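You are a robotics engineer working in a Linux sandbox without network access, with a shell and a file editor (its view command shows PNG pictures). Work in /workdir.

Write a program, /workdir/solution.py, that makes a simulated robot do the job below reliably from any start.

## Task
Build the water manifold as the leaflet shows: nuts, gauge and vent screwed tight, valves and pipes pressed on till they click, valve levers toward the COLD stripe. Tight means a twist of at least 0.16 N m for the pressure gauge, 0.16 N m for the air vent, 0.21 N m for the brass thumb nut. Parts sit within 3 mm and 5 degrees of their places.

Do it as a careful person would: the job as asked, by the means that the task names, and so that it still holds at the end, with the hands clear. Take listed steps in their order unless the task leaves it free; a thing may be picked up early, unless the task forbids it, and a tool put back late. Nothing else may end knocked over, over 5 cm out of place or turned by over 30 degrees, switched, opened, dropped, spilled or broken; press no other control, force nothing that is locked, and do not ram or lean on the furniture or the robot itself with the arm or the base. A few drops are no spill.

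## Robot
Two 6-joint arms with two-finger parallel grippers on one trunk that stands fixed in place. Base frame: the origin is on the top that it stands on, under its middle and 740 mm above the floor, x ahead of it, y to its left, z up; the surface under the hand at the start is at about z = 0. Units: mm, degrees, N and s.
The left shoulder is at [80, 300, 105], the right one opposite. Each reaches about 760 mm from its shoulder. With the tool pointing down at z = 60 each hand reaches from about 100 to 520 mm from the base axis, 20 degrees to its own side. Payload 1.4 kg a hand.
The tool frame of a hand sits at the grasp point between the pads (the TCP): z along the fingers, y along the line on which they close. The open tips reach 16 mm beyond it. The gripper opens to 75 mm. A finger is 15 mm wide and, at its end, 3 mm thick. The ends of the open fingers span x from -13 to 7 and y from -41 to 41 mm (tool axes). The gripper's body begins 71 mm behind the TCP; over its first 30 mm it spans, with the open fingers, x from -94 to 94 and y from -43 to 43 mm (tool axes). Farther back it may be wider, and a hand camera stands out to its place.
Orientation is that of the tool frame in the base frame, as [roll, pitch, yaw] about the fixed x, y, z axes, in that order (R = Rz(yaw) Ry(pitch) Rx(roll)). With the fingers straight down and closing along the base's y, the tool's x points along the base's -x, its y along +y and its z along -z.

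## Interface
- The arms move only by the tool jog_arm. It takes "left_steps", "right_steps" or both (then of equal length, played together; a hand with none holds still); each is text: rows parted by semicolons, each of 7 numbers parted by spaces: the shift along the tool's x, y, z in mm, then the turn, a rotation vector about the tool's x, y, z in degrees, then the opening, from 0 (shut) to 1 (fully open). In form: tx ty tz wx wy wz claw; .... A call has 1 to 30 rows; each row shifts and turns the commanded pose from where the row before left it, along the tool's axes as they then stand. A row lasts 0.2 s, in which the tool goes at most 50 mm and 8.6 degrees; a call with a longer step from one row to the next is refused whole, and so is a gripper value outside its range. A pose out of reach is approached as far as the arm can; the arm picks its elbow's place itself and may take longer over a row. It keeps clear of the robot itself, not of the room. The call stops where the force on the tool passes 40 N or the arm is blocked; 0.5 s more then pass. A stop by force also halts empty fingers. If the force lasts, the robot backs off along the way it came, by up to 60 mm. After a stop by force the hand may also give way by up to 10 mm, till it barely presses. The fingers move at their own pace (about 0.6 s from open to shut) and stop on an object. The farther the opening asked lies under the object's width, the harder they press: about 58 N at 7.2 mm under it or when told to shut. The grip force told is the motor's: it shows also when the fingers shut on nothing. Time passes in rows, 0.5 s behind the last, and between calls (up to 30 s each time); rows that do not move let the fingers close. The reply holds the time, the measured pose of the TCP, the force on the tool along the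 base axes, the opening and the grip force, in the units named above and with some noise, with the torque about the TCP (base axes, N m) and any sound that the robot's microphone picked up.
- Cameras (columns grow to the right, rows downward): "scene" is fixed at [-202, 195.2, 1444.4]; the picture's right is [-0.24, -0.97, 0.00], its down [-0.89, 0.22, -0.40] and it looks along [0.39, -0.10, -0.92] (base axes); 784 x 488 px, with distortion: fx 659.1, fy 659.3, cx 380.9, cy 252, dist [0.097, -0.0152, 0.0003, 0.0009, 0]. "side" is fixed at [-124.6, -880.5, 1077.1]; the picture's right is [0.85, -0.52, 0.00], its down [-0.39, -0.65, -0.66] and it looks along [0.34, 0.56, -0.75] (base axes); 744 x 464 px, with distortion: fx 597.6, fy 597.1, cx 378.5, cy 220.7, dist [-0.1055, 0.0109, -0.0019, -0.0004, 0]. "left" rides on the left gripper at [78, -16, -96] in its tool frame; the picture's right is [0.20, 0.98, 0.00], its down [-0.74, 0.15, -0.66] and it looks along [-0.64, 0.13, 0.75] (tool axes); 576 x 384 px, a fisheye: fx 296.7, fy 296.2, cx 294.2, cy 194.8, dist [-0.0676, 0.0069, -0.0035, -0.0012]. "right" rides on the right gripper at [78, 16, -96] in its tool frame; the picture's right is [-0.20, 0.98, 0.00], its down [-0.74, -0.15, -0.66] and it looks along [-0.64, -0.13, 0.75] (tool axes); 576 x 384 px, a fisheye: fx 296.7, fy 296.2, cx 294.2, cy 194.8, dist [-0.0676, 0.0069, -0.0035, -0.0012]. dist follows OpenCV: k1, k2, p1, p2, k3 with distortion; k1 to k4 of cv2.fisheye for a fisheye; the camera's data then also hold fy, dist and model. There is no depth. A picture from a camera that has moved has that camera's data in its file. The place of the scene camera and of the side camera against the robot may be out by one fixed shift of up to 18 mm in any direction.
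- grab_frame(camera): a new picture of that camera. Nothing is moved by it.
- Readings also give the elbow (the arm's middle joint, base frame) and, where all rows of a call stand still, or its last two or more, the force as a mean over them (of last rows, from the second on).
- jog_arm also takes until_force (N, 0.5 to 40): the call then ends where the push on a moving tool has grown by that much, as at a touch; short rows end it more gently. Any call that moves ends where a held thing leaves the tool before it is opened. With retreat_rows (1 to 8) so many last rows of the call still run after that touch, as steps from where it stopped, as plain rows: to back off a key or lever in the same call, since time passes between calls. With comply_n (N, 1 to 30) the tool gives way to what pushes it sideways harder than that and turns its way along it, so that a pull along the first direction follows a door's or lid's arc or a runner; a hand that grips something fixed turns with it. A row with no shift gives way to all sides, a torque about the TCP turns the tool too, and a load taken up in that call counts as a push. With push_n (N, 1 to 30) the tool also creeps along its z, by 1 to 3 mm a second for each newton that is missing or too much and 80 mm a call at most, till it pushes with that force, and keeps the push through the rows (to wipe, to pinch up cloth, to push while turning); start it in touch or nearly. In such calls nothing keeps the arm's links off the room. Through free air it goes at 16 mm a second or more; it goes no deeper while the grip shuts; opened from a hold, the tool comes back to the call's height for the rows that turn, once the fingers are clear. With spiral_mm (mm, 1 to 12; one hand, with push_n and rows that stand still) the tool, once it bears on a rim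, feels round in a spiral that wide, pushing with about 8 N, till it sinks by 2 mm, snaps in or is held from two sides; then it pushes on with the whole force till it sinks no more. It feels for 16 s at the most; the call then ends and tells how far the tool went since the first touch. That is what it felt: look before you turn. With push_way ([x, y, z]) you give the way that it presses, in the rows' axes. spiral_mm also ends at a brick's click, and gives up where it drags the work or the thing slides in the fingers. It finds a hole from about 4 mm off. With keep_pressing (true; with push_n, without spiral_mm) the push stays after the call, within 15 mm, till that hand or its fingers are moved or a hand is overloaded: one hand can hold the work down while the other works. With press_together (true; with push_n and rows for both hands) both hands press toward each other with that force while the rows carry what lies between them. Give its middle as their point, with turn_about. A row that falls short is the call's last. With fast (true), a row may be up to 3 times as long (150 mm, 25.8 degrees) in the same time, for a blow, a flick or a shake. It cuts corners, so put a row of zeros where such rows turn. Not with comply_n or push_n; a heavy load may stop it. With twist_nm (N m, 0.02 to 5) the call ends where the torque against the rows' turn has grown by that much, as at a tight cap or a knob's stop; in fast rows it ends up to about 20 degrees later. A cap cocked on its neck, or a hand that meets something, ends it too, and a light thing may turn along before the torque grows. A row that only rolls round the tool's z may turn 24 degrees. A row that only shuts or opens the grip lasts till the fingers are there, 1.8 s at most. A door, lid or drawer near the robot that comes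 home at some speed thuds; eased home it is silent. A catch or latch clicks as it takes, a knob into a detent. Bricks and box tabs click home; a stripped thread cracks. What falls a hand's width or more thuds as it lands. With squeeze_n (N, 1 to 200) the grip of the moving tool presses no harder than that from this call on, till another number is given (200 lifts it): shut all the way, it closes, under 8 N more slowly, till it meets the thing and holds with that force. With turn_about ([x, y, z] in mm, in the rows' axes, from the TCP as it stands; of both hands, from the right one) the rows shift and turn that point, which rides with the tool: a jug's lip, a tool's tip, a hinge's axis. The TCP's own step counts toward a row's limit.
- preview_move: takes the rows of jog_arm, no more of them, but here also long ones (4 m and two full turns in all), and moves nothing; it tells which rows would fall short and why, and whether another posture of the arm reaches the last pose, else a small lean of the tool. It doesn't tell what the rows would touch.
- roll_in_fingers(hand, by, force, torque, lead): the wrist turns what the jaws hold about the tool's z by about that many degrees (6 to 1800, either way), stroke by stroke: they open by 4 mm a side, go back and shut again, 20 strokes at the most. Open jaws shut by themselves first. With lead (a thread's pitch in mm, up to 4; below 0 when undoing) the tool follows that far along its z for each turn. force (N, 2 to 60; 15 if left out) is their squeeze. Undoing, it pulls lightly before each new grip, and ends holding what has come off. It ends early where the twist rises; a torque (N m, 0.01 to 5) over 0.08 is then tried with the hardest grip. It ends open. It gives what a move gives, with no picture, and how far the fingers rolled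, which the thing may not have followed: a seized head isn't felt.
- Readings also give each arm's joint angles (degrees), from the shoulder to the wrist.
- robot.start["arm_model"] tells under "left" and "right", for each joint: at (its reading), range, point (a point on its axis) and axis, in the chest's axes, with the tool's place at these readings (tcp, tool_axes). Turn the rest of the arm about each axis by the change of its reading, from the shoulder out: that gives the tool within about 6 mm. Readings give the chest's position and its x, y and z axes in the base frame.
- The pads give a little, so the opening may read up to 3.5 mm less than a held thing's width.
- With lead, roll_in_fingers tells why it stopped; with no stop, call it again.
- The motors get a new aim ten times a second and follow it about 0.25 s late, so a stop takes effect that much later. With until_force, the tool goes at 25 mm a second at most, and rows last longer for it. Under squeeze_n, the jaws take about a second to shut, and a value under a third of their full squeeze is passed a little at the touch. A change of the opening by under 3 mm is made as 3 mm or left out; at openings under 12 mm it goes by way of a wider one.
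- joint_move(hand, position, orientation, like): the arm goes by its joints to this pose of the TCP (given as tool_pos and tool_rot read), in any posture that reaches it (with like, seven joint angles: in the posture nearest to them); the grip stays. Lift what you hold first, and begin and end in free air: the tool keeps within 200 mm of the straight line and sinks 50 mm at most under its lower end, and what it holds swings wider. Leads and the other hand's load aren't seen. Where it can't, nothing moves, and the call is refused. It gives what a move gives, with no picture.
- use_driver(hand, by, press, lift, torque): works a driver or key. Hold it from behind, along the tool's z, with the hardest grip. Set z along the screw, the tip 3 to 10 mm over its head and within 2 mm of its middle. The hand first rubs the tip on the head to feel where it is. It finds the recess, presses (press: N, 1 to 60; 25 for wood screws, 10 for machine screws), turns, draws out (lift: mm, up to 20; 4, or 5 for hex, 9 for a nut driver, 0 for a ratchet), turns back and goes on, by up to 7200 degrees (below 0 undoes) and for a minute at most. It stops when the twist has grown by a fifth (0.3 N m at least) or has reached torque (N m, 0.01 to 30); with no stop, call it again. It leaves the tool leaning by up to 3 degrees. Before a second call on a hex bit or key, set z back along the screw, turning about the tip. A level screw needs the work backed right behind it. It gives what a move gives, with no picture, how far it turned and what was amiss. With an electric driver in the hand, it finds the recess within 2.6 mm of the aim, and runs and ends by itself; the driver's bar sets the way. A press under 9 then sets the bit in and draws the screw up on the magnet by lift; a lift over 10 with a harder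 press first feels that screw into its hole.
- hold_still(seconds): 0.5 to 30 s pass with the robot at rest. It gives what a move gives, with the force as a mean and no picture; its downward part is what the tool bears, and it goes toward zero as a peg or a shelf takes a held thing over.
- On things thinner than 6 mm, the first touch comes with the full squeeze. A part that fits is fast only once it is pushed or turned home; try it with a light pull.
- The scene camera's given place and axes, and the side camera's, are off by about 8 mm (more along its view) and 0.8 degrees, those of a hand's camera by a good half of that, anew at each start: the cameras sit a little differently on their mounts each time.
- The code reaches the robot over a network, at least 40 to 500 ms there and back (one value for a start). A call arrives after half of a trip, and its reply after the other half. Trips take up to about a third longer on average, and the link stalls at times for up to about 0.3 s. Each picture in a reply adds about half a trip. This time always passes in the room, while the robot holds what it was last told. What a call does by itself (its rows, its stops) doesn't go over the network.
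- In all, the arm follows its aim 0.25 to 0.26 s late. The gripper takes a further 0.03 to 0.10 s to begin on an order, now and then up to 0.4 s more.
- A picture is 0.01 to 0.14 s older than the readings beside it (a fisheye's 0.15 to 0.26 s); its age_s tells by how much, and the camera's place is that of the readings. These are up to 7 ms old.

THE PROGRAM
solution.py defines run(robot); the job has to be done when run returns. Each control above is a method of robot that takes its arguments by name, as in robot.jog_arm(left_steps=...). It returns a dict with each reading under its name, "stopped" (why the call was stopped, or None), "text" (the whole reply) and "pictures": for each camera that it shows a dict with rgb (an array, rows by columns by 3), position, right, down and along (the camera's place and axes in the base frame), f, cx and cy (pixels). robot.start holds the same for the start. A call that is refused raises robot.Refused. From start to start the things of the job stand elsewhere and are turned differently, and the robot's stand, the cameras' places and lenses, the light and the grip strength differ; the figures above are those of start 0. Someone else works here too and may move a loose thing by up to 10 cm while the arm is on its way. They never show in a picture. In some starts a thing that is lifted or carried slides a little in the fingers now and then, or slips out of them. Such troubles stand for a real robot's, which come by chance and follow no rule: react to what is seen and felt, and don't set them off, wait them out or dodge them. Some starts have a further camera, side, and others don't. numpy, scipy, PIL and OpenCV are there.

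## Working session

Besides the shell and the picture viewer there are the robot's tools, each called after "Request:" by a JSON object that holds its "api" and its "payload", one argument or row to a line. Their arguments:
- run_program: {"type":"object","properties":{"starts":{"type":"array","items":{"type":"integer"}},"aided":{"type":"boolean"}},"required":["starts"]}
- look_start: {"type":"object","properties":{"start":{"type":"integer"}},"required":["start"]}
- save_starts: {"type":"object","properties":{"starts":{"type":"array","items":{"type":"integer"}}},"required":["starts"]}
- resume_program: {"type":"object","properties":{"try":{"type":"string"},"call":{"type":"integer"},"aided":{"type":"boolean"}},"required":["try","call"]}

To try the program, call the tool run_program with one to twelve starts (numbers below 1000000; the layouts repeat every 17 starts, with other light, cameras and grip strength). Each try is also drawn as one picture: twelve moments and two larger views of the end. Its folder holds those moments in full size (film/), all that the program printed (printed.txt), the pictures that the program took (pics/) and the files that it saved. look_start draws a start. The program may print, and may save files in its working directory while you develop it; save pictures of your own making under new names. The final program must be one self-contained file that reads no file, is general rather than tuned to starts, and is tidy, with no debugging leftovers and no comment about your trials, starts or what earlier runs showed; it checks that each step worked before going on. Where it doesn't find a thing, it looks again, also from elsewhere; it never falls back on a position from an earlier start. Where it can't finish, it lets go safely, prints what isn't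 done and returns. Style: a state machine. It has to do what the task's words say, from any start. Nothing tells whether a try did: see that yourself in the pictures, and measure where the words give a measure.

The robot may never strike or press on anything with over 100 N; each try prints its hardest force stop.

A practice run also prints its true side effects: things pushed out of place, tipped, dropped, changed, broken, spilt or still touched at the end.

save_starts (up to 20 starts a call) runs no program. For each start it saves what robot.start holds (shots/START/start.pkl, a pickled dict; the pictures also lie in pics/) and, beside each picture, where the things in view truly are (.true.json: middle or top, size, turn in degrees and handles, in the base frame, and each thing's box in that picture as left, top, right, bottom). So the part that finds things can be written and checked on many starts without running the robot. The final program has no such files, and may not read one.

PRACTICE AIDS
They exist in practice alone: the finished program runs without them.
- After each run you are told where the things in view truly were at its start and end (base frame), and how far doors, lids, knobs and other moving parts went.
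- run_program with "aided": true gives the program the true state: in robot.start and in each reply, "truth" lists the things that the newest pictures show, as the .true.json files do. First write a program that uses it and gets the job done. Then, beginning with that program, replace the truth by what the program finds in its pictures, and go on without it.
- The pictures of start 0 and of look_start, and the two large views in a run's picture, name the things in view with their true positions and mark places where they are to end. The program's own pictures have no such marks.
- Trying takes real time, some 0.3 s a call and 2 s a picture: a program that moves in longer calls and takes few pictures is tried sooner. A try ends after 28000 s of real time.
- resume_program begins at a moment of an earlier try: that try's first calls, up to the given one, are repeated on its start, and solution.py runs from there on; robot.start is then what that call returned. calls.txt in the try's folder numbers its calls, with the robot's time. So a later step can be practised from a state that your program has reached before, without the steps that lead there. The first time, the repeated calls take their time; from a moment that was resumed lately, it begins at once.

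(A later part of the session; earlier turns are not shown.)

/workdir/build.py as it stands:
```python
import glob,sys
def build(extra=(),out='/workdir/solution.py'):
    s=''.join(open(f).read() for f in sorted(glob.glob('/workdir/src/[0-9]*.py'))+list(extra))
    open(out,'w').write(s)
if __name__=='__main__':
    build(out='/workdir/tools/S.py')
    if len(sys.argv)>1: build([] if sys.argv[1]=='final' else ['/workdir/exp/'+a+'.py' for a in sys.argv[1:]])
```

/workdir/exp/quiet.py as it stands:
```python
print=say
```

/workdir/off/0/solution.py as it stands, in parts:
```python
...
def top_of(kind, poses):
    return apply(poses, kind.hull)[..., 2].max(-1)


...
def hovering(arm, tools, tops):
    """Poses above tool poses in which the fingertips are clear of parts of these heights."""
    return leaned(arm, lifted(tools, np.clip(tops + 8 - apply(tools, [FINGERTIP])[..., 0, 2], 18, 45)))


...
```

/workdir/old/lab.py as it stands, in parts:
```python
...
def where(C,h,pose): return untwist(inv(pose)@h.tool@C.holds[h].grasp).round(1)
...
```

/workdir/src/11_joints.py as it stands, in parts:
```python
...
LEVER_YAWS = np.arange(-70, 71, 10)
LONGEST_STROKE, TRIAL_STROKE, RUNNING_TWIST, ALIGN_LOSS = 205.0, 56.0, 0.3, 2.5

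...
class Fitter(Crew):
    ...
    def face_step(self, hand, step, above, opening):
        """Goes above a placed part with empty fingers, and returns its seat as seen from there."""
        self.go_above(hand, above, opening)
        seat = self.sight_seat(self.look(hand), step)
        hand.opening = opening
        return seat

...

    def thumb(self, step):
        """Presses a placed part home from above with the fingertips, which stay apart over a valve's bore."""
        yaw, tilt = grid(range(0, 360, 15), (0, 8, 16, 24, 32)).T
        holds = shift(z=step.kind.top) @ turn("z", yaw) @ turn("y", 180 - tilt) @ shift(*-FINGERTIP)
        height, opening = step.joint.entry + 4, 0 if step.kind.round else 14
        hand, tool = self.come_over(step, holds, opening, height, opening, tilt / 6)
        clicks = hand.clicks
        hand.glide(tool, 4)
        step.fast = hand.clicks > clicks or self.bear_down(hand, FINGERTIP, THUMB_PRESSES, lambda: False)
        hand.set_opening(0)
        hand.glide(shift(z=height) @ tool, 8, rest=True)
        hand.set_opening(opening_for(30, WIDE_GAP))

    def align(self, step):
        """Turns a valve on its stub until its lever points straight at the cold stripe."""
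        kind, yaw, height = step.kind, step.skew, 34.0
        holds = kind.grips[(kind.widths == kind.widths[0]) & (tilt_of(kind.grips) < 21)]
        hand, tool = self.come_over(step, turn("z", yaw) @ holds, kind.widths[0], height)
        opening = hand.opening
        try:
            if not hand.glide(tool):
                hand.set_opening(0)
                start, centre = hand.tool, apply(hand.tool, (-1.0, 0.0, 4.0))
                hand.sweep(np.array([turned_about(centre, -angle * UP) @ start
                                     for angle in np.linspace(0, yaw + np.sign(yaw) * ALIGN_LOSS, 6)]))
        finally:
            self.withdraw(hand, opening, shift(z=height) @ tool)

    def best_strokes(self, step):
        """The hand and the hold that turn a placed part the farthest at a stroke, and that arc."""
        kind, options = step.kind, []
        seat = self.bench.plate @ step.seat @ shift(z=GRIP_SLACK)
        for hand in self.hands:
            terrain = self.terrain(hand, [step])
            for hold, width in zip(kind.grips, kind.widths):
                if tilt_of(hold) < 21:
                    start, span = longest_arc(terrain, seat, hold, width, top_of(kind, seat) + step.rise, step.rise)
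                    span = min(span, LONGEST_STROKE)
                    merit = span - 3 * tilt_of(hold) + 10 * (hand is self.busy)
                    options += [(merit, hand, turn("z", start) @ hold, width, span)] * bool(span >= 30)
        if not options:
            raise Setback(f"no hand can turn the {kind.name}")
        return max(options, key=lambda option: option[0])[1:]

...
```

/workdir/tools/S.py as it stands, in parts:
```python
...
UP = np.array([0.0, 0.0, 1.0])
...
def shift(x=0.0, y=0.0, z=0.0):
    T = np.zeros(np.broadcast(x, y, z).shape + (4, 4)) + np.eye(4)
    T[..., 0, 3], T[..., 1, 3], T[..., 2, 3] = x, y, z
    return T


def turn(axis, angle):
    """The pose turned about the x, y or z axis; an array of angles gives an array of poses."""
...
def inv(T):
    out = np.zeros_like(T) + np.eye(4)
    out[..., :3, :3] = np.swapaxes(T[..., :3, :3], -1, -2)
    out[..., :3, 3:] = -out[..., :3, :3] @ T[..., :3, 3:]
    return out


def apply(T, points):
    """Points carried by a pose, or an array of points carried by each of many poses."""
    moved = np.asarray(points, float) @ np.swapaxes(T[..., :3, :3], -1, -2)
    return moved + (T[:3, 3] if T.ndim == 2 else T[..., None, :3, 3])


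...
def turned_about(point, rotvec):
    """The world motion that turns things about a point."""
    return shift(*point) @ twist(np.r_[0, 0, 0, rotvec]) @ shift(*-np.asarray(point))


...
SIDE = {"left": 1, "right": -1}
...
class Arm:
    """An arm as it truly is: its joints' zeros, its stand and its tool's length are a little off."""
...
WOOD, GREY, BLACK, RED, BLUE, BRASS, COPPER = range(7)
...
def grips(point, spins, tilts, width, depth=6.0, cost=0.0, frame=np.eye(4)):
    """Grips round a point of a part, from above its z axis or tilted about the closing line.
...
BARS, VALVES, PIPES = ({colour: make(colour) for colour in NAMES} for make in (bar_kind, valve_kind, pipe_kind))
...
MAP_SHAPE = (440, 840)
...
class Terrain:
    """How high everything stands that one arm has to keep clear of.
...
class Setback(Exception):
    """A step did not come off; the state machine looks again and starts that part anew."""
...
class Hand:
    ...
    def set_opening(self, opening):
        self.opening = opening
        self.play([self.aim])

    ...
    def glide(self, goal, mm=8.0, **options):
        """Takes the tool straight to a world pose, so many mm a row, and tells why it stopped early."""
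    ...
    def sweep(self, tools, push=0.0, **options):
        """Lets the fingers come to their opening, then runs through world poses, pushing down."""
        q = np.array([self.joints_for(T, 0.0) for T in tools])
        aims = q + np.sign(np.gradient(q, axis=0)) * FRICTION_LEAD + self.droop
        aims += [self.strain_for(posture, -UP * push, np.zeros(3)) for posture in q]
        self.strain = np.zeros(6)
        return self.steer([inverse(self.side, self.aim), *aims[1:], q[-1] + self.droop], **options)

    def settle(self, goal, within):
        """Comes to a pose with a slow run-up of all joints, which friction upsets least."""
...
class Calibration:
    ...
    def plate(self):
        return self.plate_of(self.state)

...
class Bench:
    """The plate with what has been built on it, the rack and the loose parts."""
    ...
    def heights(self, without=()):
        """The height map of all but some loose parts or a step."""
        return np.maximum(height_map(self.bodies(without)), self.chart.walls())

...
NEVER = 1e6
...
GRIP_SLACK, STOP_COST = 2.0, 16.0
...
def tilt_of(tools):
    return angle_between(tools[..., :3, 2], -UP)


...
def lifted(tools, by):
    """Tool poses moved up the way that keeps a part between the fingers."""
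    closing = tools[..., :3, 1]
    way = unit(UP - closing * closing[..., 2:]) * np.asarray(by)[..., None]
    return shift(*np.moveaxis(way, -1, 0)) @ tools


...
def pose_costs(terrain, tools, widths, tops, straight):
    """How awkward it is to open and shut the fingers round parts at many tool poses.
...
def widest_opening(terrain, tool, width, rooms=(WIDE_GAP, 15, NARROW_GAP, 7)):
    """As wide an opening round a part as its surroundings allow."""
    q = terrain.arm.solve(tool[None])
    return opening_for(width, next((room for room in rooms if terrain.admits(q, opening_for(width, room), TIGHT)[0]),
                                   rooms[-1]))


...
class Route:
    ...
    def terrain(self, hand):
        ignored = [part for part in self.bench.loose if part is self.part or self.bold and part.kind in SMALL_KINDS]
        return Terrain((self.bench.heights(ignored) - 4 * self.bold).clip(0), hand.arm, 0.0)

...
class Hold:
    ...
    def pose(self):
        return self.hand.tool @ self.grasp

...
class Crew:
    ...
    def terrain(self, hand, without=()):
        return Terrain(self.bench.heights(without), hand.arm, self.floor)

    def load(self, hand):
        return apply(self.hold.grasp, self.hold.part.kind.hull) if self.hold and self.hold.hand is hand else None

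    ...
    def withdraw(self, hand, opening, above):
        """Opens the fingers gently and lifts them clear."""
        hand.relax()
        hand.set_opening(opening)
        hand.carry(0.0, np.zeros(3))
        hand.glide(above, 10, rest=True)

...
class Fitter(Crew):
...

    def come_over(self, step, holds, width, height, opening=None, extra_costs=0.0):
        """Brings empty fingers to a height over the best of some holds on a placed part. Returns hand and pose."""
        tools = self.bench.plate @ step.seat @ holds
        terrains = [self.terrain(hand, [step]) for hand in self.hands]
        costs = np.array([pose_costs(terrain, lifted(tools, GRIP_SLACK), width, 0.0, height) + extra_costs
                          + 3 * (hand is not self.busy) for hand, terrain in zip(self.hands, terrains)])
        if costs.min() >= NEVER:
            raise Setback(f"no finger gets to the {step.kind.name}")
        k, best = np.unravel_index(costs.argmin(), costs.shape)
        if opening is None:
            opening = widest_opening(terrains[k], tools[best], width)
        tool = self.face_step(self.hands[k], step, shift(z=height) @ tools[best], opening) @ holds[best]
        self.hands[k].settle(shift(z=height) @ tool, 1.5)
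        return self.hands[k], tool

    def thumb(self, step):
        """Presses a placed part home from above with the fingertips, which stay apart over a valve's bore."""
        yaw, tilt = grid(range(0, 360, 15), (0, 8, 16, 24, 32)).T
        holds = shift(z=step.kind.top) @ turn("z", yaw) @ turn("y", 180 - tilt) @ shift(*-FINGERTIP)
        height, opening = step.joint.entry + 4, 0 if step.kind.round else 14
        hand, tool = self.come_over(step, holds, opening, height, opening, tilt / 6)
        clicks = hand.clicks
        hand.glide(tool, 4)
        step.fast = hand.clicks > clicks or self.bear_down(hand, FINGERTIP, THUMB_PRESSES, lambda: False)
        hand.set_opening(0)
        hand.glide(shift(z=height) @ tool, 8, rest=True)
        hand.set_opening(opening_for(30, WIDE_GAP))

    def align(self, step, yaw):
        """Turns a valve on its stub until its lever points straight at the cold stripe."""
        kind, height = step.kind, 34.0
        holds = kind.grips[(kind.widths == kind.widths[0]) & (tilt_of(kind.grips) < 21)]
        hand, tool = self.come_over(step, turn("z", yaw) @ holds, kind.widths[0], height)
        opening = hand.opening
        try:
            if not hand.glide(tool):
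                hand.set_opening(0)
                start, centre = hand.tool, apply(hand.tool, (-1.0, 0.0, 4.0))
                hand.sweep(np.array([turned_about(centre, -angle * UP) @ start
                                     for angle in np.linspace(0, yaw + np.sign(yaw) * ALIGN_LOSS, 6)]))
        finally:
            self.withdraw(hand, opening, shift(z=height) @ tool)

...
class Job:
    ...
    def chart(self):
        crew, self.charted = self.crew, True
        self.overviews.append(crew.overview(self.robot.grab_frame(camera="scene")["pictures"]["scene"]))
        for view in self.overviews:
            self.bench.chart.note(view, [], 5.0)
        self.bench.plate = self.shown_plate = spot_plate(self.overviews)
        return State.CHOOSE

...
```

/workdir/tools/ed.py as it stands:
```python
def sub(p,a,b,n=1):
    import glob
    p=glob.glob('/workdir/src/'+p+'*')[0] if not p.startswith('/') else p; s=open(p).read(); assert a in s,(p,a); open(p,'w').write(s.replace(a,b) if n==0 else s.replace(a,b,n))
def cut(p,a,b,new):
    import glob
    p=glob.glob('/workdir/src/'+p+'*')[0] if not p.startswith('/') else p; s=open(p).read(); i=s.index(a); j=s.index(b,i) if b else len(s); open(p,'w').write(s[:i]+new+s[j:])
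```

```bash
cd /workdir; sleep 330; cat off/0.out off/9.out off/3.out off/5.out; grep -h '##\|FELL\|landed' off/{0,9,3,5}/say.txt | cut -c1-150
```

```text
Setback in state ENTER: the left arm did not get there: the held thing left the tool
Setback in state ENTER: the right arm did not get there: the held thing left the tool
Setback in state ENTER: the right arm did not get there: the held thing left the tool
The manifold is built.
RESULT 0 robot 2051s calls 720 real 207s bad []0 setbacks 3 hits 1 stops 15 torques [0.41, 0.41, 0.48, 0.45]
Setback in state PICK: the fingers did not get hold of the blue bar
Setback in state INSPECT: the gauge is not made out
Setback in state INSPECT: the gauge is not made out
Setback in state CARRY: the right arm did not get there: the held thing left the tool
Setback in state CARRY: the place for the vent is not free
Setback in state CARRY: the place for the red valve is not free
Setback in state CARRY: the place for the red valve is not free
Setback in state CARRY: the place for the red valve is not free
Setback in state ENTER: the right arm did not get there: the held thing left the tool
Setback in state CARRY: the right arm did not get there: the held thing left the tool
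Setback in state ENTER: the left arm did not get there: the held thing left the tool
Setback in state ENTER: the right arm did not get there: the held thing left the tool
The manifold is built.
RESULT 9 robot 2103s calls 736 real 227s bad ['clamp:0.0']1 setbacks 12 hits 26 stops 19 torques [0.41, 0.41, 0.49, 0.45]
Setback in state ENTER: the right arm did not get there: the held thing left the tool
Setback in state INSPECT: the gauge is not made out
Setback in state INSPECT: the gauge is not made out
Not done: the clamp of panel 3 is not fitted.
Not done: the nut of panel 4 is not fitted.
Not done: the nut of panel 4 is not fitted.
Not done: the vent of panel 5 is not fitted.
Not done: the gauge of panel 5 is not fitted.
Not done: the red valve of panel 6 is not fitted.
Not done: the red valve of panel 6 is not fitted.
Not done: the red valve of panel 6 is not fitted.
Not done: the blue valve of panel 7 is not fitted.
Not done: the blue valve of panel 7 is not fitted.
Not done: the blue valve of panel 7 is not fitted.
Not done: the red pipe of panel 8 is not fitted.
Not done: the red pipe of panel 8 is not fitted.
Not done: the red pipe of panel 8 is not fitted.
Not done: the blue pipe of panel 8 is not fitted.
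Not done: the blue pipe of panel 8 is not fitted.
Not done: the blue pipe of panel 8 is not fitted.
RESULT 3 robot 740s calls 207 real 134s bad ['clamp:loose', 'nut:loose', 'nut:loose']17 setbacks 3 hits 4 stops 3 torques []
Setback in state ENTER: the left arm did not get there: the held thing left the tool
Setback in state CHECK: the clamp is not on its seat
Setback in state ENTER: the left arm did not get there: the held thing left the tool
Setback in state CARRY: the right arm did not get there: the held thing left the tool
The manifold is built.
RESULT 5 robot 1891s calls 702 real 178s bad []0 setbacks 4 hits 11 stops 11 torques [0.41, 0.41, 0.45, 0.45]
[183]    WORLD FELL blue bar 94
[183]    WORLD landed [436. 362.  27.]
[185]   ## Setback the left arm did not get there: the held thing left the tool 
[957]    WORLD FELL vent 64
[957]    WORLD landed [ 150. -245.   27.]
[959]   ## Setback the right arm did not get there: the held thing left the tool 
[1954]    WORLD FELL blue pipe 140
[1954]    WORLD landed [ 332. -191.   40.]
[1961]   ## Setback the right arm did not get there: the held thing left the tool 
[128]   ## Setback the fingers did not get hold of the blue bar 
[745]   ## Setback the gauge is not made out 
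[747]   ## Setback the gauge is not made out 
[766]    WORLD FELL gauge 112
[766]    WORLD landed [510.  61.  17.]
[770]   ## Setback the right arm did not get there: the held thing left the tool 
[796]   ## Setback the place for the vent is not free 
[1341]   ## Setback the place for the red valve is not free 
[1348]   ## Setback the place for the red valve is not free 
[1357]   ## Setback the place for the red valve is not free 
[1419]    WORLD FELL red valve 86
[1419]    WORLD landed [ 258. -141.   27.]
[1424]   ## Setback the right arm did not get there: the held thing left the tool 
[1490]    WORLD FELL blue valve 34
[1490]    WORLD landed [ 331. -205.   11.]
[1494]   ## Setback the right arm did not get there: the held thing left the tool 
[1558]    WORLD FELL blue valve 97
[1558]    WORLD landed [461. 169.  27.]
[1561]   ## Setback the left arm did not get there: the held thing left the tool 
[2005]    WORLD FELL red pipe 142
[2005]    WORLD landed [131.  64.  40.]
[2010]   ## Setback the right arm did not get there: the held thing left the tool 
[374]    WORLD FELL clamp 91
[374]    WORLD landed [ 109. -299.    6.]
[380]   ## Setback the right arm did not get there: the held thing left the tool 
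[417]   ## Setback the gauge is not made out 
[420]   ## Setback the gauge is not made out 
[170]    WORLD FELL clamp 73
[170]    WORLD landed [337. 502.   6.]
[174]   ## Setback the left arm did not get there: the held thing left the tool 
[254]    WORLD FELL clamp 37
[254]    WORLD landed [330. 317.   6.]
[257]   ## Setback the clamp is not on its seat 
[530]    WORLD FELL nut 74
[530]    WORLD landed [430. 592.   7.]
[532]   ## Setback the left arm did not get there: the held thing left the tool 
[1309]    WORLD FELL red valve 53
[1309]    WORLD landed [219.  -9.  27.]
[1315]   ## Setback the right arm did not get there: the held thing left the tool 
```

```bash
cd /workdir; cat src/[0-9]*.py exp/lab.py exp/drop.py > off/prog_drop.py; cd tools; for n in 1 3; do (PROG=/workdir/off/prog_drop.py timeout 560 python world.py $n n > ../off/$n.out 2>&1 &) ; done; sleep 200; cat ../off/1.out ../off/3.out | grep -v "Not done"; grep -h 'DROP\|admit\|yaw err\|placed?\|ALIGN\|Error' ../off/3/say.txt | cut -c1-170 | head -50
```

```text
Setback in state ENTER: dropped on purpose
Setback in state ENTER: dropped on purpose
Setback in state ENTER: dropped on purpose
Setback in state INSPECT: the gauge is not made out
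Setback in state INSPECT: the gauge is not made out
Setback in state INSPECT: the gauge is not made out
Setback in state ENTER: dropped on purpose
Setback in state ENTER: dropped on purpose
Setback in state ENTER: dropped on purpose
Setback in state ENTER: dropped on purpose
Setback in state ENTER: dropped on purpose
Setback in state ENTER: dropped on purpose
Setback in state ENTER: dropped on purpose
RESULT 1 robot 1057s calls 408 real 151s bad ['clamp:loose', 'clamp:loose', 'nut:loose']15 setbacks 13 hits 0 stops 11 torques []
Setback in state ENTER: dropped on purpose
Setback in state ENTER: dropped on purpose
Setback in state ENTER: dropped on purpose
Setback in state ENTER: dropped on purpose
Setback in state ENTER: dropped on purpose
Setback in state ENTER: dropped on purpose
Setback in state ENTER: dropped on purpose
Setback in state ALIGN: no finger gets to the blue valve
Setback in state ALIGN: no finger gets to the blue valve
Setback in state ALIGN: no finger gets to the blue valve
Setback in state ALIGN: no finger gets to the blue valve
Setback in state ALIGN: no finger gets to the blue valve
Setback in state ALIGN: no finger gets to the blue valve
Setback in state ALIGN: no finger gets to the blue valve
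Setback in state ENTER: dropped on purpose
Setback in state ENTER: dropped on purpose
RESULT 3 robot 896s calls 348 real 137s bad ['clamp:loose', 'clamp:loose', 'nut:loose']13 setbacks 16 hits 1 stops 7 torques []
[191]    placed? fit 0.93 n354 share 0.54 vis 0.60 [-0.1, -0.1, -0.1, -0.1, 0.0, 0.0] turned 0 fast True
[263]    placed? fit 0.93 n366 share 0.52 vis 0.59 [-0.0, -0.1, -0.1, -0.0, 0.0, -0.0] turned 0 fast True
[314]    DROP blue valve [344.1, -254.4, 91.1]
[322]    #46 admit blue valve [384.5, -219.7, 27.4] q0.77 fit 0.85 share 0.87 tilt 0 rest True truth None
[350]    placed? fit 0.93 n105 share 0.93 vis 1.00 [0.0, -0.1, -0.2, -0.1, -0.1, 0.2] turned 0 fast True
[367]    DROP blue pipe [368.5, -324.8, 127.3]
[375]    #53 admit blue pipe [412.1, -462.8, 39.8] q0.81 fit 0.99 share 1.00 tilt 1 rest True truth None
[391]    DROP blue pipe [395.4, -365.4, 100.5]
[399]    #56 admit blue pipe [408.8, -469.9, 39.7] q0.92 fit 0.98 share 1.00 tilt 0 rest True truth None
[430]    placed? fit 0.98 n35 share 0.84 vis 1.00 [-0.1, 0.1, -0.1, -0.1, -0.0, 0.1] turned 0 fast True
[480]    yaw error 20
[484]    DROP red valve [343.6, -310.3, 198.9]
[493]    #66 admit red valve [321.0, -223.5, 27.9] q0.79 fit 0.94 share 0.98 tilt 0 rest True truth None
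[511]    yaw error 20
[516]    DROP red valve [316.4, -370.7, 222.0]
[523]    #69 admit red valve [353.3, -213.8, 28.3] q0.78 fit 0.95 share 0.95 tilt 0 rest True truth None
[537]    yaw error 20
[555]    placed? fit 0.95 n102 share 0.98 vis 1.00 [0.2, 0.1, 0.2, 0.1, -0.1, 19.8] turned 0 fast True
[555] ALIGN 10:red valve 
[577]    placed? fit 0.96 n103 share 0.97 vis 1.00 [0.0, -0.0, 0.2, 0.1, -0.0, -2.0] turned 0 fast True
[628]    yaw error -30
[632]    DROP blue valve [367.5, -223.2, 112.0]
[640]    #81 admit blue valve [316.5, -142.6, 27.9] q0.75 fit 0.94 share 0.81 tilt 0 rest True truth None
[652]    yaw error -30
[655]    DROP blue valve [402.8, -281.3, 101.1]
[666]    #84 admit blue valve [370.8, -221.6, 28.0] q0.77 fit 0.98 share 0.78 tilt 0 rest True truth None
[706]    yaw error -30
[725]    placed? fit 0.97 n84 share 0.92 vis 1.00 [0.0, 0.0, -0.1, -0.0, 0.0, -30.0] turned 0 fast True
[725] ALIGN 11:blue valve 
[725]    placed? fit 0.96 n84 share 0.92 vis 1.00 [0.0, 0.0, -0.1, -0.0, 0.0, -30.0] turned 0 fast True
[725] ALIGN 11:blue valve 
[725]    placed? fit 0.97 n84 share 0.92 vis 1.00 [0.0, -0.0, -0.1, -0.0, 0.0, -30.0] turned 0 fast True
[725] ALIGN 11:blue valve 
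[725]    placed? fit 0.96 n85 share 0.92 vis 1.00 [0.0, 0.0, -0.1, 0.0, 0.0, -30.0] turned 0 fast True
[725] ALIGN 11:blue valve 
[725]    placed? fit 0.96 n86 share 0.92 vis 1.00 [0.0, -0.0, -0.1, -0.0, 0.0, -30.0] turned 0 fast True
[725] ALIGN 11:blue valve 
[725]    placed? fit 0.97 n83 share 0.92 vis 1.00 [0.0, 0.0, -0.1, -0.0, 0.0, -30.0] turned 0 fast True
[725] ALIGN 11:blue valve 
[725]    placed? fit 0.96 n86 share 0.92 vis 1.00 [0.1, 0.0, -0.1, -0.0, -0.0, -30.0] turned 0 fast True
[725] ALIGN 11:blue valve 
[725]    placed? fit 0.96 n85 share 0.92 vis 1.00 [-0.0, 0.0, -0.1, -0.0, 0.1, -30.0] turned 0 fast True
[806]    yaw error -30
[809]    DROP red valve [327.1, -486.6, 80.2]
[818]    #107 admit red valve [247.4, -535.8, 28.1] q0.77 fit 0.94 share 0.97 tilt 0 rest True truth None
[829]    yaw error -30
[832]    DROP red valve [365.7, -441.8, 83.5]
[843]    #111 admit red valve [253.8, -516.3, 27.9] q0.69 fit 0.92 share 0.95 tilt 1 rest True truth None
[854]    yaw error -30
[874]    placed? fit 0.92 n104 share 0.96 vis 1.00 [-0.1, -0.2, 0.2, -0.0, -0.0, -29.7] turned 0 fast True
```

```bash
cd /workdir; python build.py; cat > tools/t90.py <<'EOF'
import json,sys
from S import *
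for n in range(17):
    truth=json.load(open(f'/workdir/shots/{n}/pics/000_scene.true.json'))['things']
    t=[t for t in truth if 'backplate' in t['name']][0]
    B=Bench(); B.plate=shift(*t['centre'][:2])@turn('z',t['yaw']); B.chart.walls=lambda: np.zeros(MAP_SHAPE,np.float32)
    for s in B.steps[:14]: s.placed=True
    out=[]
    for step in B.steps[8:14]:
        kind=step.kind; T=[Terrain(B.heights([step]),Arm(side),48.) for side in SIDE.values()]
        res=''
        for sel,w in (((kind.widths==25)&(tilt_of(kind.grips)<21),25),((kind.widths==25)&(tilt_of(kind.grips)<31),25),((kind.widths==37.5),37.5)):
            for yaw in (-30,-8,8,30):
                tools=B.plate@step.seat@turn('z',yaw)@kind.grips[sel]
                c=min(pose_costs(t,lifted(tools,GRIP_SLACK),w,0.,34.).min() for t in T)
                res+='.' if c<NEVER else 'X'
            res+=' '
        out.append(res)
    print(n,'| '.join(out))
EOF
cd tools; python t90.py
```

```text
0 .... .... .... | .... .... .... | .... .... .... | .... .... .... | .... .... .... | .... .... .... 
1 .... .... .... | .... .... .... | .... .... .... | .... .... .... | .... .... .... | .... .... .... 
2 .... .... .... | .... .... .... | .... .... .... | .... .... .... | .... .... .... | .... .... .... 
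3 .... .... .... | .... .... .... | .... .... .... | .... .... .... | .... .... .... | .... .... .... 
4 .... .... .... | .... .... .... | .... .... .... | .... .... .... | .... .... .... | .... .... .... 
5 .... .... .... | .... .... .... | .... .... .... | .... .... .... | .... .... .... | .... .... .... 
6 .... .... .... | .... .... .... | .... .... .... | .... .... .... | .... .... .... | .... .... .... 
7 .... .... .... | .... .... .... | .... .... .... | .... .... .... | .... .... .... | .... .... .... 
8 .... .... .... | .... .... .... | .... .... .... | .... .... .... | .... .... .... | .... .... .... 
9 .... .... .... | .... .... .... | X... .... .... | .... .... .... | .... .... .... | XX.. XX.. .... 
10 .... .... .... | .... .... .... | .... .... .... | X... X... .... | X... X... .... | X... X... .... 
11 .... .... .... | .... .... .... | .... .... .... | .... .... .... | .... .... .... | .... .... .... 
12 .... .... .... | .... .... .... | .... .... .... | .... .... .... | .... .... .... | .... .... .... 
13 .... .... .... | .... .... .... | .... .... .... | .... .... .... | .... .... .... | .... .... .... 
14 .... .... .... | .... .... .... | .... .... .... | .... .... .... | .... .... .... | .... .... .... 
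15 .... .... .... | .... .... .... | .... .... .... | .... .... .... | .... .... .... | .... .... .... 
16 .... .... .... | .... .... .... | .... .... .... | .... .... .... | .... .... .... | .... .... .... 
```

```bash
cd /workdir; cat > /tmp/e2.py <<'EOF'
from ed import *
sub('11','''    def come_over(self, step, holds, width, height, opening=None, extra_costs=0.0):
        """Brings empty fingers to a height over the best of some holds on a placed part. Returns hand and pose."""
''','''    def come_over(self, step, holds, widths, height, extra_costs, opening=None):
        """Brings empty fingers to a height over the best hold on a placed part. Returns hand, pose and hold."""
''')
sub('11','lifted(tools, GRIP_SLACK), width, 0.0, height) + extra_costs','lifted(tools, GRIP_SLACK), widths, 0.0, height) + extra_costs')
sub('11','opening = widest_opening(terrains[k], tools[best], width)','opening = widest_opening(terrains[k], tools[best], widths[best])')
sub('11','''        return self.hands[k], tool

''','''        return self.hands[k], tool, holds[best]

''')
sub('11','hand, tool = self.come_over(step, holds, opening, height, opening, tilt / 6)','hand, tool, _ = self.come_over(step, holds, opening, height, tilt / 6, opening)')
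sub('11','''        holds = kind.grips[(kind.widths == kind.widths[0]) & (tilt_of(kind.grips) < 21)]
        hand, tool = self.come_over(step, turn("z", yaw) @ holds, kind.widths[0], height)
''','''        costs = np.where(tilt_of(kind.grips) < 21, 2 * (kind.widths - kind.widths[0]), NEVER)
        hand, tool, hold = self.come_over(step, turn("z", yaw) @ kind.grips, kind.widths, height, costs)
''')
sub('11','start, centre = hand.tool, apply(hand.tool, (-1.0, 0.0, 4.0))','start, centre = hand.tool, apply(hand.tool @ inv(hold), 44 * UP)')
EOF
PYTHONPATH=tools python /tmp/e2.py; python build.py; cd tools; python -c "
from S import *
k=VALVES[RED]; print([(w,round(t)) for w,t in zip(k.widths,tilt_of(k.grips)) if t<21])"; cd ..;  cat src/[0-9]*.py exp/lab.py exp/drop.py > off/prog_drop.py; cd tools; for n in 10 3; do (PROG=/workdir/off/prog_drop.py timeout 560 python world.py $n n > ../off/$n.out 2>&1 &) ; done; sleep 170; cat ../off/10.out ../off/3.out | grep -v "Not done\|purpose"; grep -h 'yaw err\|placed?\|ALIGN\|Error' ../off/{3,10}/say.txt | cut -c1-170 | head -50
```

```text
[(np.float64(25.0), 20), (np.float64(25.0), 10), (np.float64(25.0), 0), (np.float64(25.0), 10), (np.float64(25.0), 20), (np.float64(25.0), 20), (np.float64(25.0), 10), (np.float64(25.0), 0), (np.float64(25.0), 10), (np.float64(25.0), 20), (np.float64(25.0), 20), (np.float64(25.0), 10), (np.float64(25.0), 0), (np.float64(25.0), 10), (np.float64(25.0), 20), (np.float64(37.5), 20), (np.float64(37.5), 10), (np.float64(37.5), 0), (np.float64(37.5), 10), (np.float64(37.5), 20), (np.float64(37.5), 20), (np.float64(37.5), 10), (np.float64(37.5), 0), (np.float64(37.5), 10), (np.float64(37.5), 20)]
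Setback in state ALIGN: the left arm does not reach
Setback in state ALIGN: the left arm does not reach
Setback in state ALIGN: the left arm does not reach
Setback in state ALIGN: the left arm does not reach
Setback in state ALIGN: the left arm does not reach
Setback in state ALIGN: the left arm does not reach
Setback in state ALIGN: the left arm does not reach
RESULT 10 robot 1146s calls 449 real 151s bad ['clamp:loose', 'clamp:loose', 'nut:loose']15 setbacks 17 hits 0 stops 11 torques []
RESULT 3 robot 944s calls 373 real 136s bad ['clamp:loose', 'clamp:loose', 'nut:loose']13 setbacks 9 hits 1 stops 7 torques []
[198]    placed? fit 0.93 n354 share 0.54 vis 0.60 [-0.1, -0.1, -0.1, -0.1, 0.0, 0.0] turned 0 fast True
[269]    placed? fit 0.93 n366 share 0.52 vis 0.59 [-0.0, -0.1, -0.1, -0.0, 0.0, -0.0] turned 0 fast True
[353]    placed? fit 0.93 n105 share 0.93 vis 1.00 [0.0, -0.1, -0.2, -0.1, -0.1, 0.2] turned 0 fast True
[432]    placed? fit 0.98 n35 share 0.84 vis 1.00 [-0.1, 0.1, -0.1, -0.1, -0.0, 0.1] turned 0 fast True
[484]    yaw error 20
[516]    yaw error 20
[542]    yaw error 20
[561]    placed? fit 0.95 n102 share 0.98 vis 1.00 [0.2, 0.1, 0.2, 0.1, -0.1, 19.8] turned 0 fast True
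[561] ALIGN 10:red valve 
[582]    placed? fit 0.96 n103 share 0.97 vis 1.00 [0.0, -0.0, 0.2, 0.1, -0.0, -2.0] turned 0 fast True
[634]    yaw error -30
[657]    yaw error -30
[712]    yaw error -30
[730]    placed? fit 0.97 n84 share 0.92 vis 1.00 [0.0, 0.0, -0.1, -0.0, 0.0, -30.0] turned 0 fast True
[730] ALIGN 11:blue valve 
[752]    placed? fit 0.91 n94 share 0.97 vis 1.00 [0.0, -0.1, 0.1, -0.2, 0.0, 2.8] turned 0 fast True
[752] ALIGN 11:blue valve 
[770]    placed? fit 0.91 n82 share 0.86 vis 1.00 [0.1, 0.0, 0.2, 0.1, -0.1, -3.1] turned 0 fast True
[770] ALIGN 11:blue valve 
[786]    placed? fit 0.95 n91 share 0.92 vis 1.00 [0.0, -0.0, -0.1, -0.0, -0.0, 2.6] turned 0 fast True
[858]    yaw error -30
[880]    yaw error -30
[903]    yaw error -30
[922]    placed? fit 0.93 n100 share 0.95 vis 1.00 [-0.1, -0.1, 0.3, 0.1, -0.0, -29.6] turned 0 fast True
[922] ALIGN 8:red valve 
[938]    placed? fit 0.94 n101 share 0.98 vis 1.00 [-0.1, -0.1, -0.0, -0.1, 0.0, 2.2] turned 0 fast True
[145]    placed? fit 0.96 n271 share 0.72 vis 0.59 [-0.0, 0.0, -0.1, -0.0, -0.1, -0.0] turned 0 fast True
[218]    placed? fit 0.95 n364 share 0.51 vis 0.59 [-0.0, -0.1, -0.1, -0.1, 0.0, 0.0] turned 0 fast True
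[586]    placed? fit 0.94 n116 share 0.94 vis 1.00 [0.4, 0.0, 0.1, 0.0, -0.3, -0.6] turned 0 fast True
[642]    yaw error 30
[762]    yaw error 30
[831]    yaw error 30
[855]    placed? fit 0.90 n81 share 0.88 vis 1.00 [0.0, -0.0, 0.2, 0.1, 0.1, 29.9] turned 0 fast True
[855] ALIGN 12:blue valve 
[869]    placed? fit 0.96 n100 share 0.94 vis 1.00 [-0.0, 0.1, -0.1, 0.1, 0.0, 30.0] turned 0 fast True
[869] ALIGN 12:blue valve 
[882]    placed? fit 0.96 n102 share 0.93 vis 1.00 [-0.0, -0.0, -0.1, -0.0, -0.1, 30.0] turned 0 fast True
[882] ALIGN 12:blue valve 
[895]    placed? fit 0.96 n101 share 0.94 vis 1.00 [0.0, -0.0, -0.0, -0.0, -0.1, 30.0] turned 0 fast True
[895] ALIGN 12:blue valve 
[908]    placed? fit 0.97 n97 share 0.94 vis 1.00 [0.0, 0.0, -0.1, 0.0, -0.1, 29.9] turned 0 fast True
[908] ALIGN 12:blue valve 
[921]    placed? fit 0.97 n99 share 0.94 vis 1.00 [0.1, -0.2, 0.2, -0.1, 0.0, 30.1] turned 0 fast True
[921] ALIGN 12:blue valve 
[934]    placed? fit 0.96 n101 share 0.94 vis 1.00 [0.1, 0.0, -0.0, 0.1, -0.1, 29.7] turned 0 fast True
[934] ALIGN 12:blue valve 
[947]    placed? fit 0.97 n100 share 0.94 vis 1.00 [0.1, -0.1, 0.1, -0.1, -0.0, 29.8] turned 0 fast True
[1019]    yaw error 8
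[1053]    yaw error 8
[1077]    yaw error 8
```

```bash
cd /workdir; for f in runs/01[689]_start*/say.txt; do awk -v f=$f '/placed\?/{last=$0; if(al){print f, prev, "->", $0; al=0}; prev=$0} /ALIGN/{al=1}' $f | sed -E 's/runs\/([0-9_a-z]+)\/say.txt/\1/; s/placed\? fit ([0-9.]+) n[0-9]+ share [0-9.]+ vis [0-9.]+ \[[^]]*, ([-0-9.]+)\] turned 0 fast True/f\1 yaw \2/g'; done
```

```text
016_start95 [1722]    f0.62 yaw -2.7 -> [1738]    f0.52 yaw 1.5
```

```bash
cd /workdir; cat > /tmp/e3.py <<'EOF'
from ed import *
cut('11','    def come_over(','    def thumb(','''    def come_over(self, step, holds, widths, height, extra_costs, opening=None, yaws=(0,)):
        """Brings empty fingers to a height over the hold that suits a placed part best at all these yaws.

        Returns the hand, its pose for that hold at the first yaw, and the hold.
        """
        tools = self.bench.plate @ step.seat @ turn("z", yaws)[:, None] @ holds
        terrains = [self.terrain(hand, [step]) for hand in self.hands]
        costs = np.array([pose_costs(terrain, lifted(tools, GRIP_SLACK), widths, 0.0, height).max(0) + extra_costs
                          + 3 * (hand is not self.busy) for hand, terrain in zip(self.hands, terrains)])
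        if costs.min() >= NEVER:
            raise Setback(f"no finger gets to the {step.kind.name}")
        k, best = np.unravel_index(costs.argmin(), costs.shape)
        if opening is None:
            opening = min(widest_opening(terrains[k], tool, widths[best]) for tool in tools[:, best])
        seat = self.face_step(self.hands[k], step, shift(z=height) @ tools[0, best], opening)
        tool = seat @ turn("z", yaws[0]) @ holds[best]
        self.hands[k].settle(shift(z=height) @ tool, 1.5)
        return self.hands[k], tool, holds[best]

''')
cut('11','    def align(','    def best_strokes(','''    def align(self, step):
        """Turns a valve on its stub until its lever points straight at the cold stripe."""
        kind, height = step.kind, 34.0
        yaws = np.linspace(step.skew, -np.sign(step.skew) * ALIGN_LOSS, 6 + int(abs(step.skew) / 8))
        costs = np.where(tilt_of(kind.grips) < 21, 2 * (kind.widths - kind.widths[0]), NEVER)
        hand, tool, hold = self.come_over(step, kind.grips, kind.widths, height, costs, yaws=yaws)
        opening = hand.opening
        try:
            if not hand.glide(tool):
                hand.set_opening(0)
                start, centre = hand.tool, apply(hand.tool @ inv(hold), 44 * UP)
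                hand.sweep(np.array([turned_about(centre, (yaw - step.skew) * UP) @ start for yaw in yaws]))
        finally:
            self.withdraw(hand, opening, shift(z=height) @ hand.tool)

''')
sub('11','205.0, 56.0, 0.3, 2.5','205.0, 56.0, 0.3, 1.5')
EOF
PYTHONPATH=tools python /tmp/e3.py; sed -n '/def come_over/,/def best_strokes/p' src/11_joints.py | head -70; python build.py; cat src/[0-9]*.py exp/lab.py exp/drop.py > off/prog_drop.py; cd tools; for n in 10 3; do (PROG=/workdir/off/prog_drop.py timeout 560 python world.py $n n > ../off/$n.out 2>&1 &) ; done; sleep 175; cat ../off/10.out ../off/3.out | grep -v "Not done\|purpose"; grep -h 'placed?\|ALIGN\|Error' ../off/{3,10}/say.txt | cut -c1-170 | head -50
```

```text
    def come_over(self, step, holds, widths, height, extra_costs, opening=None, yaws=(0,)):
        """Brings empty fingers to a height over the hold that suits a placed part best at all these yaws.

        Returns the hand, its pose for that hold at the first yaw, and the hold.
        """
        tools = self.bench.plate @ step.seat @ turn("z", yaws)[:, None] @ holds
        terrains = [self.terrain(hand, [step]) for hand in self.hands]
        costs = np.array([pose_costs(terrain, lifted(tools, GRIP_SLACK), widths, 0.0, height).max(0) + extra_costs
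                          + 3 * (hand is not self.busy) for hand, terrain in zip(self.hands, terrains)])
        if costs.min() >= NEVER:
            raise Setback(f"no finger gets to the {step.kind.name}")
        k, best = np.unravel_index(costs.argmin(), costs.shape)
        if opening is None:
            opening = min(widest_opening(terrains[k], tool, widths[best]) for tool in tools[:, best])
        seat = self.face_step(self.hands[k], step, shift(z=height) @ tools[0, best], opening)
        tool = seat @ turn("z", yaws[0]) @ holds[best]
        self.hands[k].settle(shift(z=height) @ tool, 1.5)
        return self.hands[k], tool, holds[best]

    def thumb(self, step):
        """Presses a placed part home from above with the fingertips, which stay apart over a valve's bore."""
        yaw, tilt = grid(range(0, 360, 15), (0, 8, 16, 24, 32)).T
        holds = shift(z=step.kind.top) @ turn("z", yaw) @ turn("y", 180 - tilt) @ shift(*-FINGERTIP)
        height, opening = step.joint.entry + 4, 0 if step.kind.round else 14
        hand, tool, _ = self.come_over(step, holds, opening, height, tilt / 6, opening)
        clicks = hand.clicks
        hand.glide(tool, 4)
        step.fast = hand.clicks > clicks or self.bear_down(hand, FINGERTIP, THUMB_PRESSES, lambda: False)
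        hand.set_opening(0)
        hand.glide(shift(z=height) @ tool, 8, rest=True)
        hand.set_opening(opening_for(30, WIDE_GAP))

    def align(self, step):
        """Turns a valve on its stub until its lever points straight at the cold stripe."""
        kind, height = step.kind, 34.0
        yaws = np.linspace(step.skew, -np.sign(step.skew) * ALIGN_LOSS, 6 + int(abs(step.skew) / 8))
        costs = np.where(tilt_of(kind.grips) < 21, 2 * (kind.widths - kind.widths[0]), NEVER)
        hand, tool, hold = self.come_over(step, kind.grips, kind.widths, height, costs, yaws=yaws)
        opening = hand.opening
        try:
            if not hand.glide(tool):
                hand.set_opening(0)
                start, centre = hand.tool, apply(hand.tool @ inv(hold), 44 * UP)
                hand.sweep(np.array([turned_about(centre, (yaw - step.skew) * UP) @ start for yaw in yaws]))
        finally:
            self.withdraw(hand, opening, shift(z=height) @ hand.tool)

    def best_strokes(self, step):
RESULT 10 robot 1024s calls 391 real 125s bad ['clamp:loose', 'clamp:loose', 'nut:loose']15 setbacks 10 hits 0 stops 11 torques []
Setback in state ENTER: the right arm does not reach
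Setback in state ENTER: the right arm does not reach
RESULT 3 robot 906s calls 359 real 117s bad ['clamp:loose', 'clamp:loose', 'nut:loose']13 setbacks 11 hits 1 stops 7 torques []
[185]    placed? fit 0.93 n354 share 0.54 vis 0.60 [-0.1, -0.1, -0.1, -0.1, 0.0, 0.0] turned 0 fast True
[255]    placed? fit 0.93 n366 share 0.52 vis 0.59 [-0.0, -0.1, -0.1, -0.0, 0.0, -0.0] turned 0 fast True
[340]    placed? fit 0.93 n105 share 0.93 vis 1.00 [0.0, -0.1, -0.2, -0.1, -0.1, 0.2] turned 0 fast True
[418]    placed? fit 0.98 n35 share 0.84 vis 1.00 [-0.1, 0.1, -0.1, -0.1, -0.0, 0.1] turned 0 fast True
[546]    placed? fit 0.95 n102 share 0.98 vis 1.00 [0.2, 0.1, 0.2, 0.1, -0.1, 19.8] turned 0 fast True
[546] ALIGN 10:red valve 
[568]    placed? fit 0.94 n104 share 0.96 vis 1.00 [-0.0, -0.1, 0.1, 0.0, -0.0, -1.1] turned 0 fast True
[686]    placed? fit 0.96 n86 share 0.92 vis 1.00 [0.1, -0.1, -0.0, -0.1, -0.1, -29.7] turned 0 fast True
[686] ALIGN 11:blue valve 
[708]    placed? fit 0.91 n88 share 0.81 vis 1.00 [-0.3, -0.3, 0.0, -0.3, 0.3, 2.3] turned 0 fast True
[884]    placed? fit 0.93 n99 share 0.96 vis 1.00 [0.1, -0.2, 0.2, -0.0, -0.1, -30.2] turned 0 fast True
[884] ALIGN 8:red valve 
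[900]    placed? fit 0.95 n100 share 0.95 vis 1.00 [-0.0, -0.1, 0.2, 0.1, -0.1, 1.8] turned 0 fast True
[138]    placed? fit 0.96 n271 share 0.72 vis 0.59 [-0.0, 0.0, -0.1, -0.0, -0.1, -0.0] turned 0 fast True
[208]    placed? fit 0.95 n364 share 0.51 vis 0.59 [-0.0, -0.1, -0.1, -0.1, 0.0, 0.0] turned 0 fast True
[574]    placed? fit 0.94 n116 share 0.94 vis 1.00 [0.4, 0.0, 0.1, 0.0, -0.3, -0.6] turned 0 fast True
[843]    placed? fit 0.90 n81 share 0.88 vis 1.00 [0.0, -0.0, 0.2, 0.1, 0.1, 29.9] turned 0 fast True
[843] ALIGN 12:blue valve 
[859]    placed? fit 0.97 n100 share 0.94 vis 1.00 [0.0, -0.3, 0.2, -0.2, 0.1, -1.3] turned 0 fast True
[1000]    placed? fit 0.95 n101 share 0.95 vis 1.00 [0.2, 0.1, 0.1, -0.0, -0.1, 7.9] turned 0 fast True
[1000] ALIGN 8:red valve 
[1019]    placed? fit 0.95 n104 share 0.96 vis 1.00 [0.1, -0.1, 0.1, -0.0, -0.0, -1.6] turned 0 fast True
```

```bash
cd /workdir; cat > /tmp/e4.py <<'EOF'
from ed import *
sub('11','''            self.withdraw(hand, opening, shift(z=height) @ hand.tool)
''','''            self.withdraw(hand, opening, hovering(hand.arm, hand.tool, top_of(kind, self.bench.plate @ step.seat)))
''')
sub('11','''        kind, height = step.kind, 34.0
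''','''        kind = step.kind
''')
sub('11','kind.widths, height, costs, yaws=yaws)','kind.widths, 34.0, costs, yaws=yaws)')
EOF
PYTHONPATH=tools python /tmp/e4.py; sed -i 's/LIMIT.,1200/LIMIT'"'"',1150/' exp/drop.py; head -3 exp/drop.py; python build.py lab quiet drop; python -c "import ast;ast.parse(open('solution.py').read())"; cp -r src old/src_020; df -h . | tail -1
```

```text
MOST_ROBOT_SECONDS=float(os.environ.get('LIMIT',1150))
RNG=np.random.default_rng(startno()); LEFT={}; KEEP=set(); CUT=[False]; YAW={}
/dev/vda        252G  3.5G   78G   5% /
```

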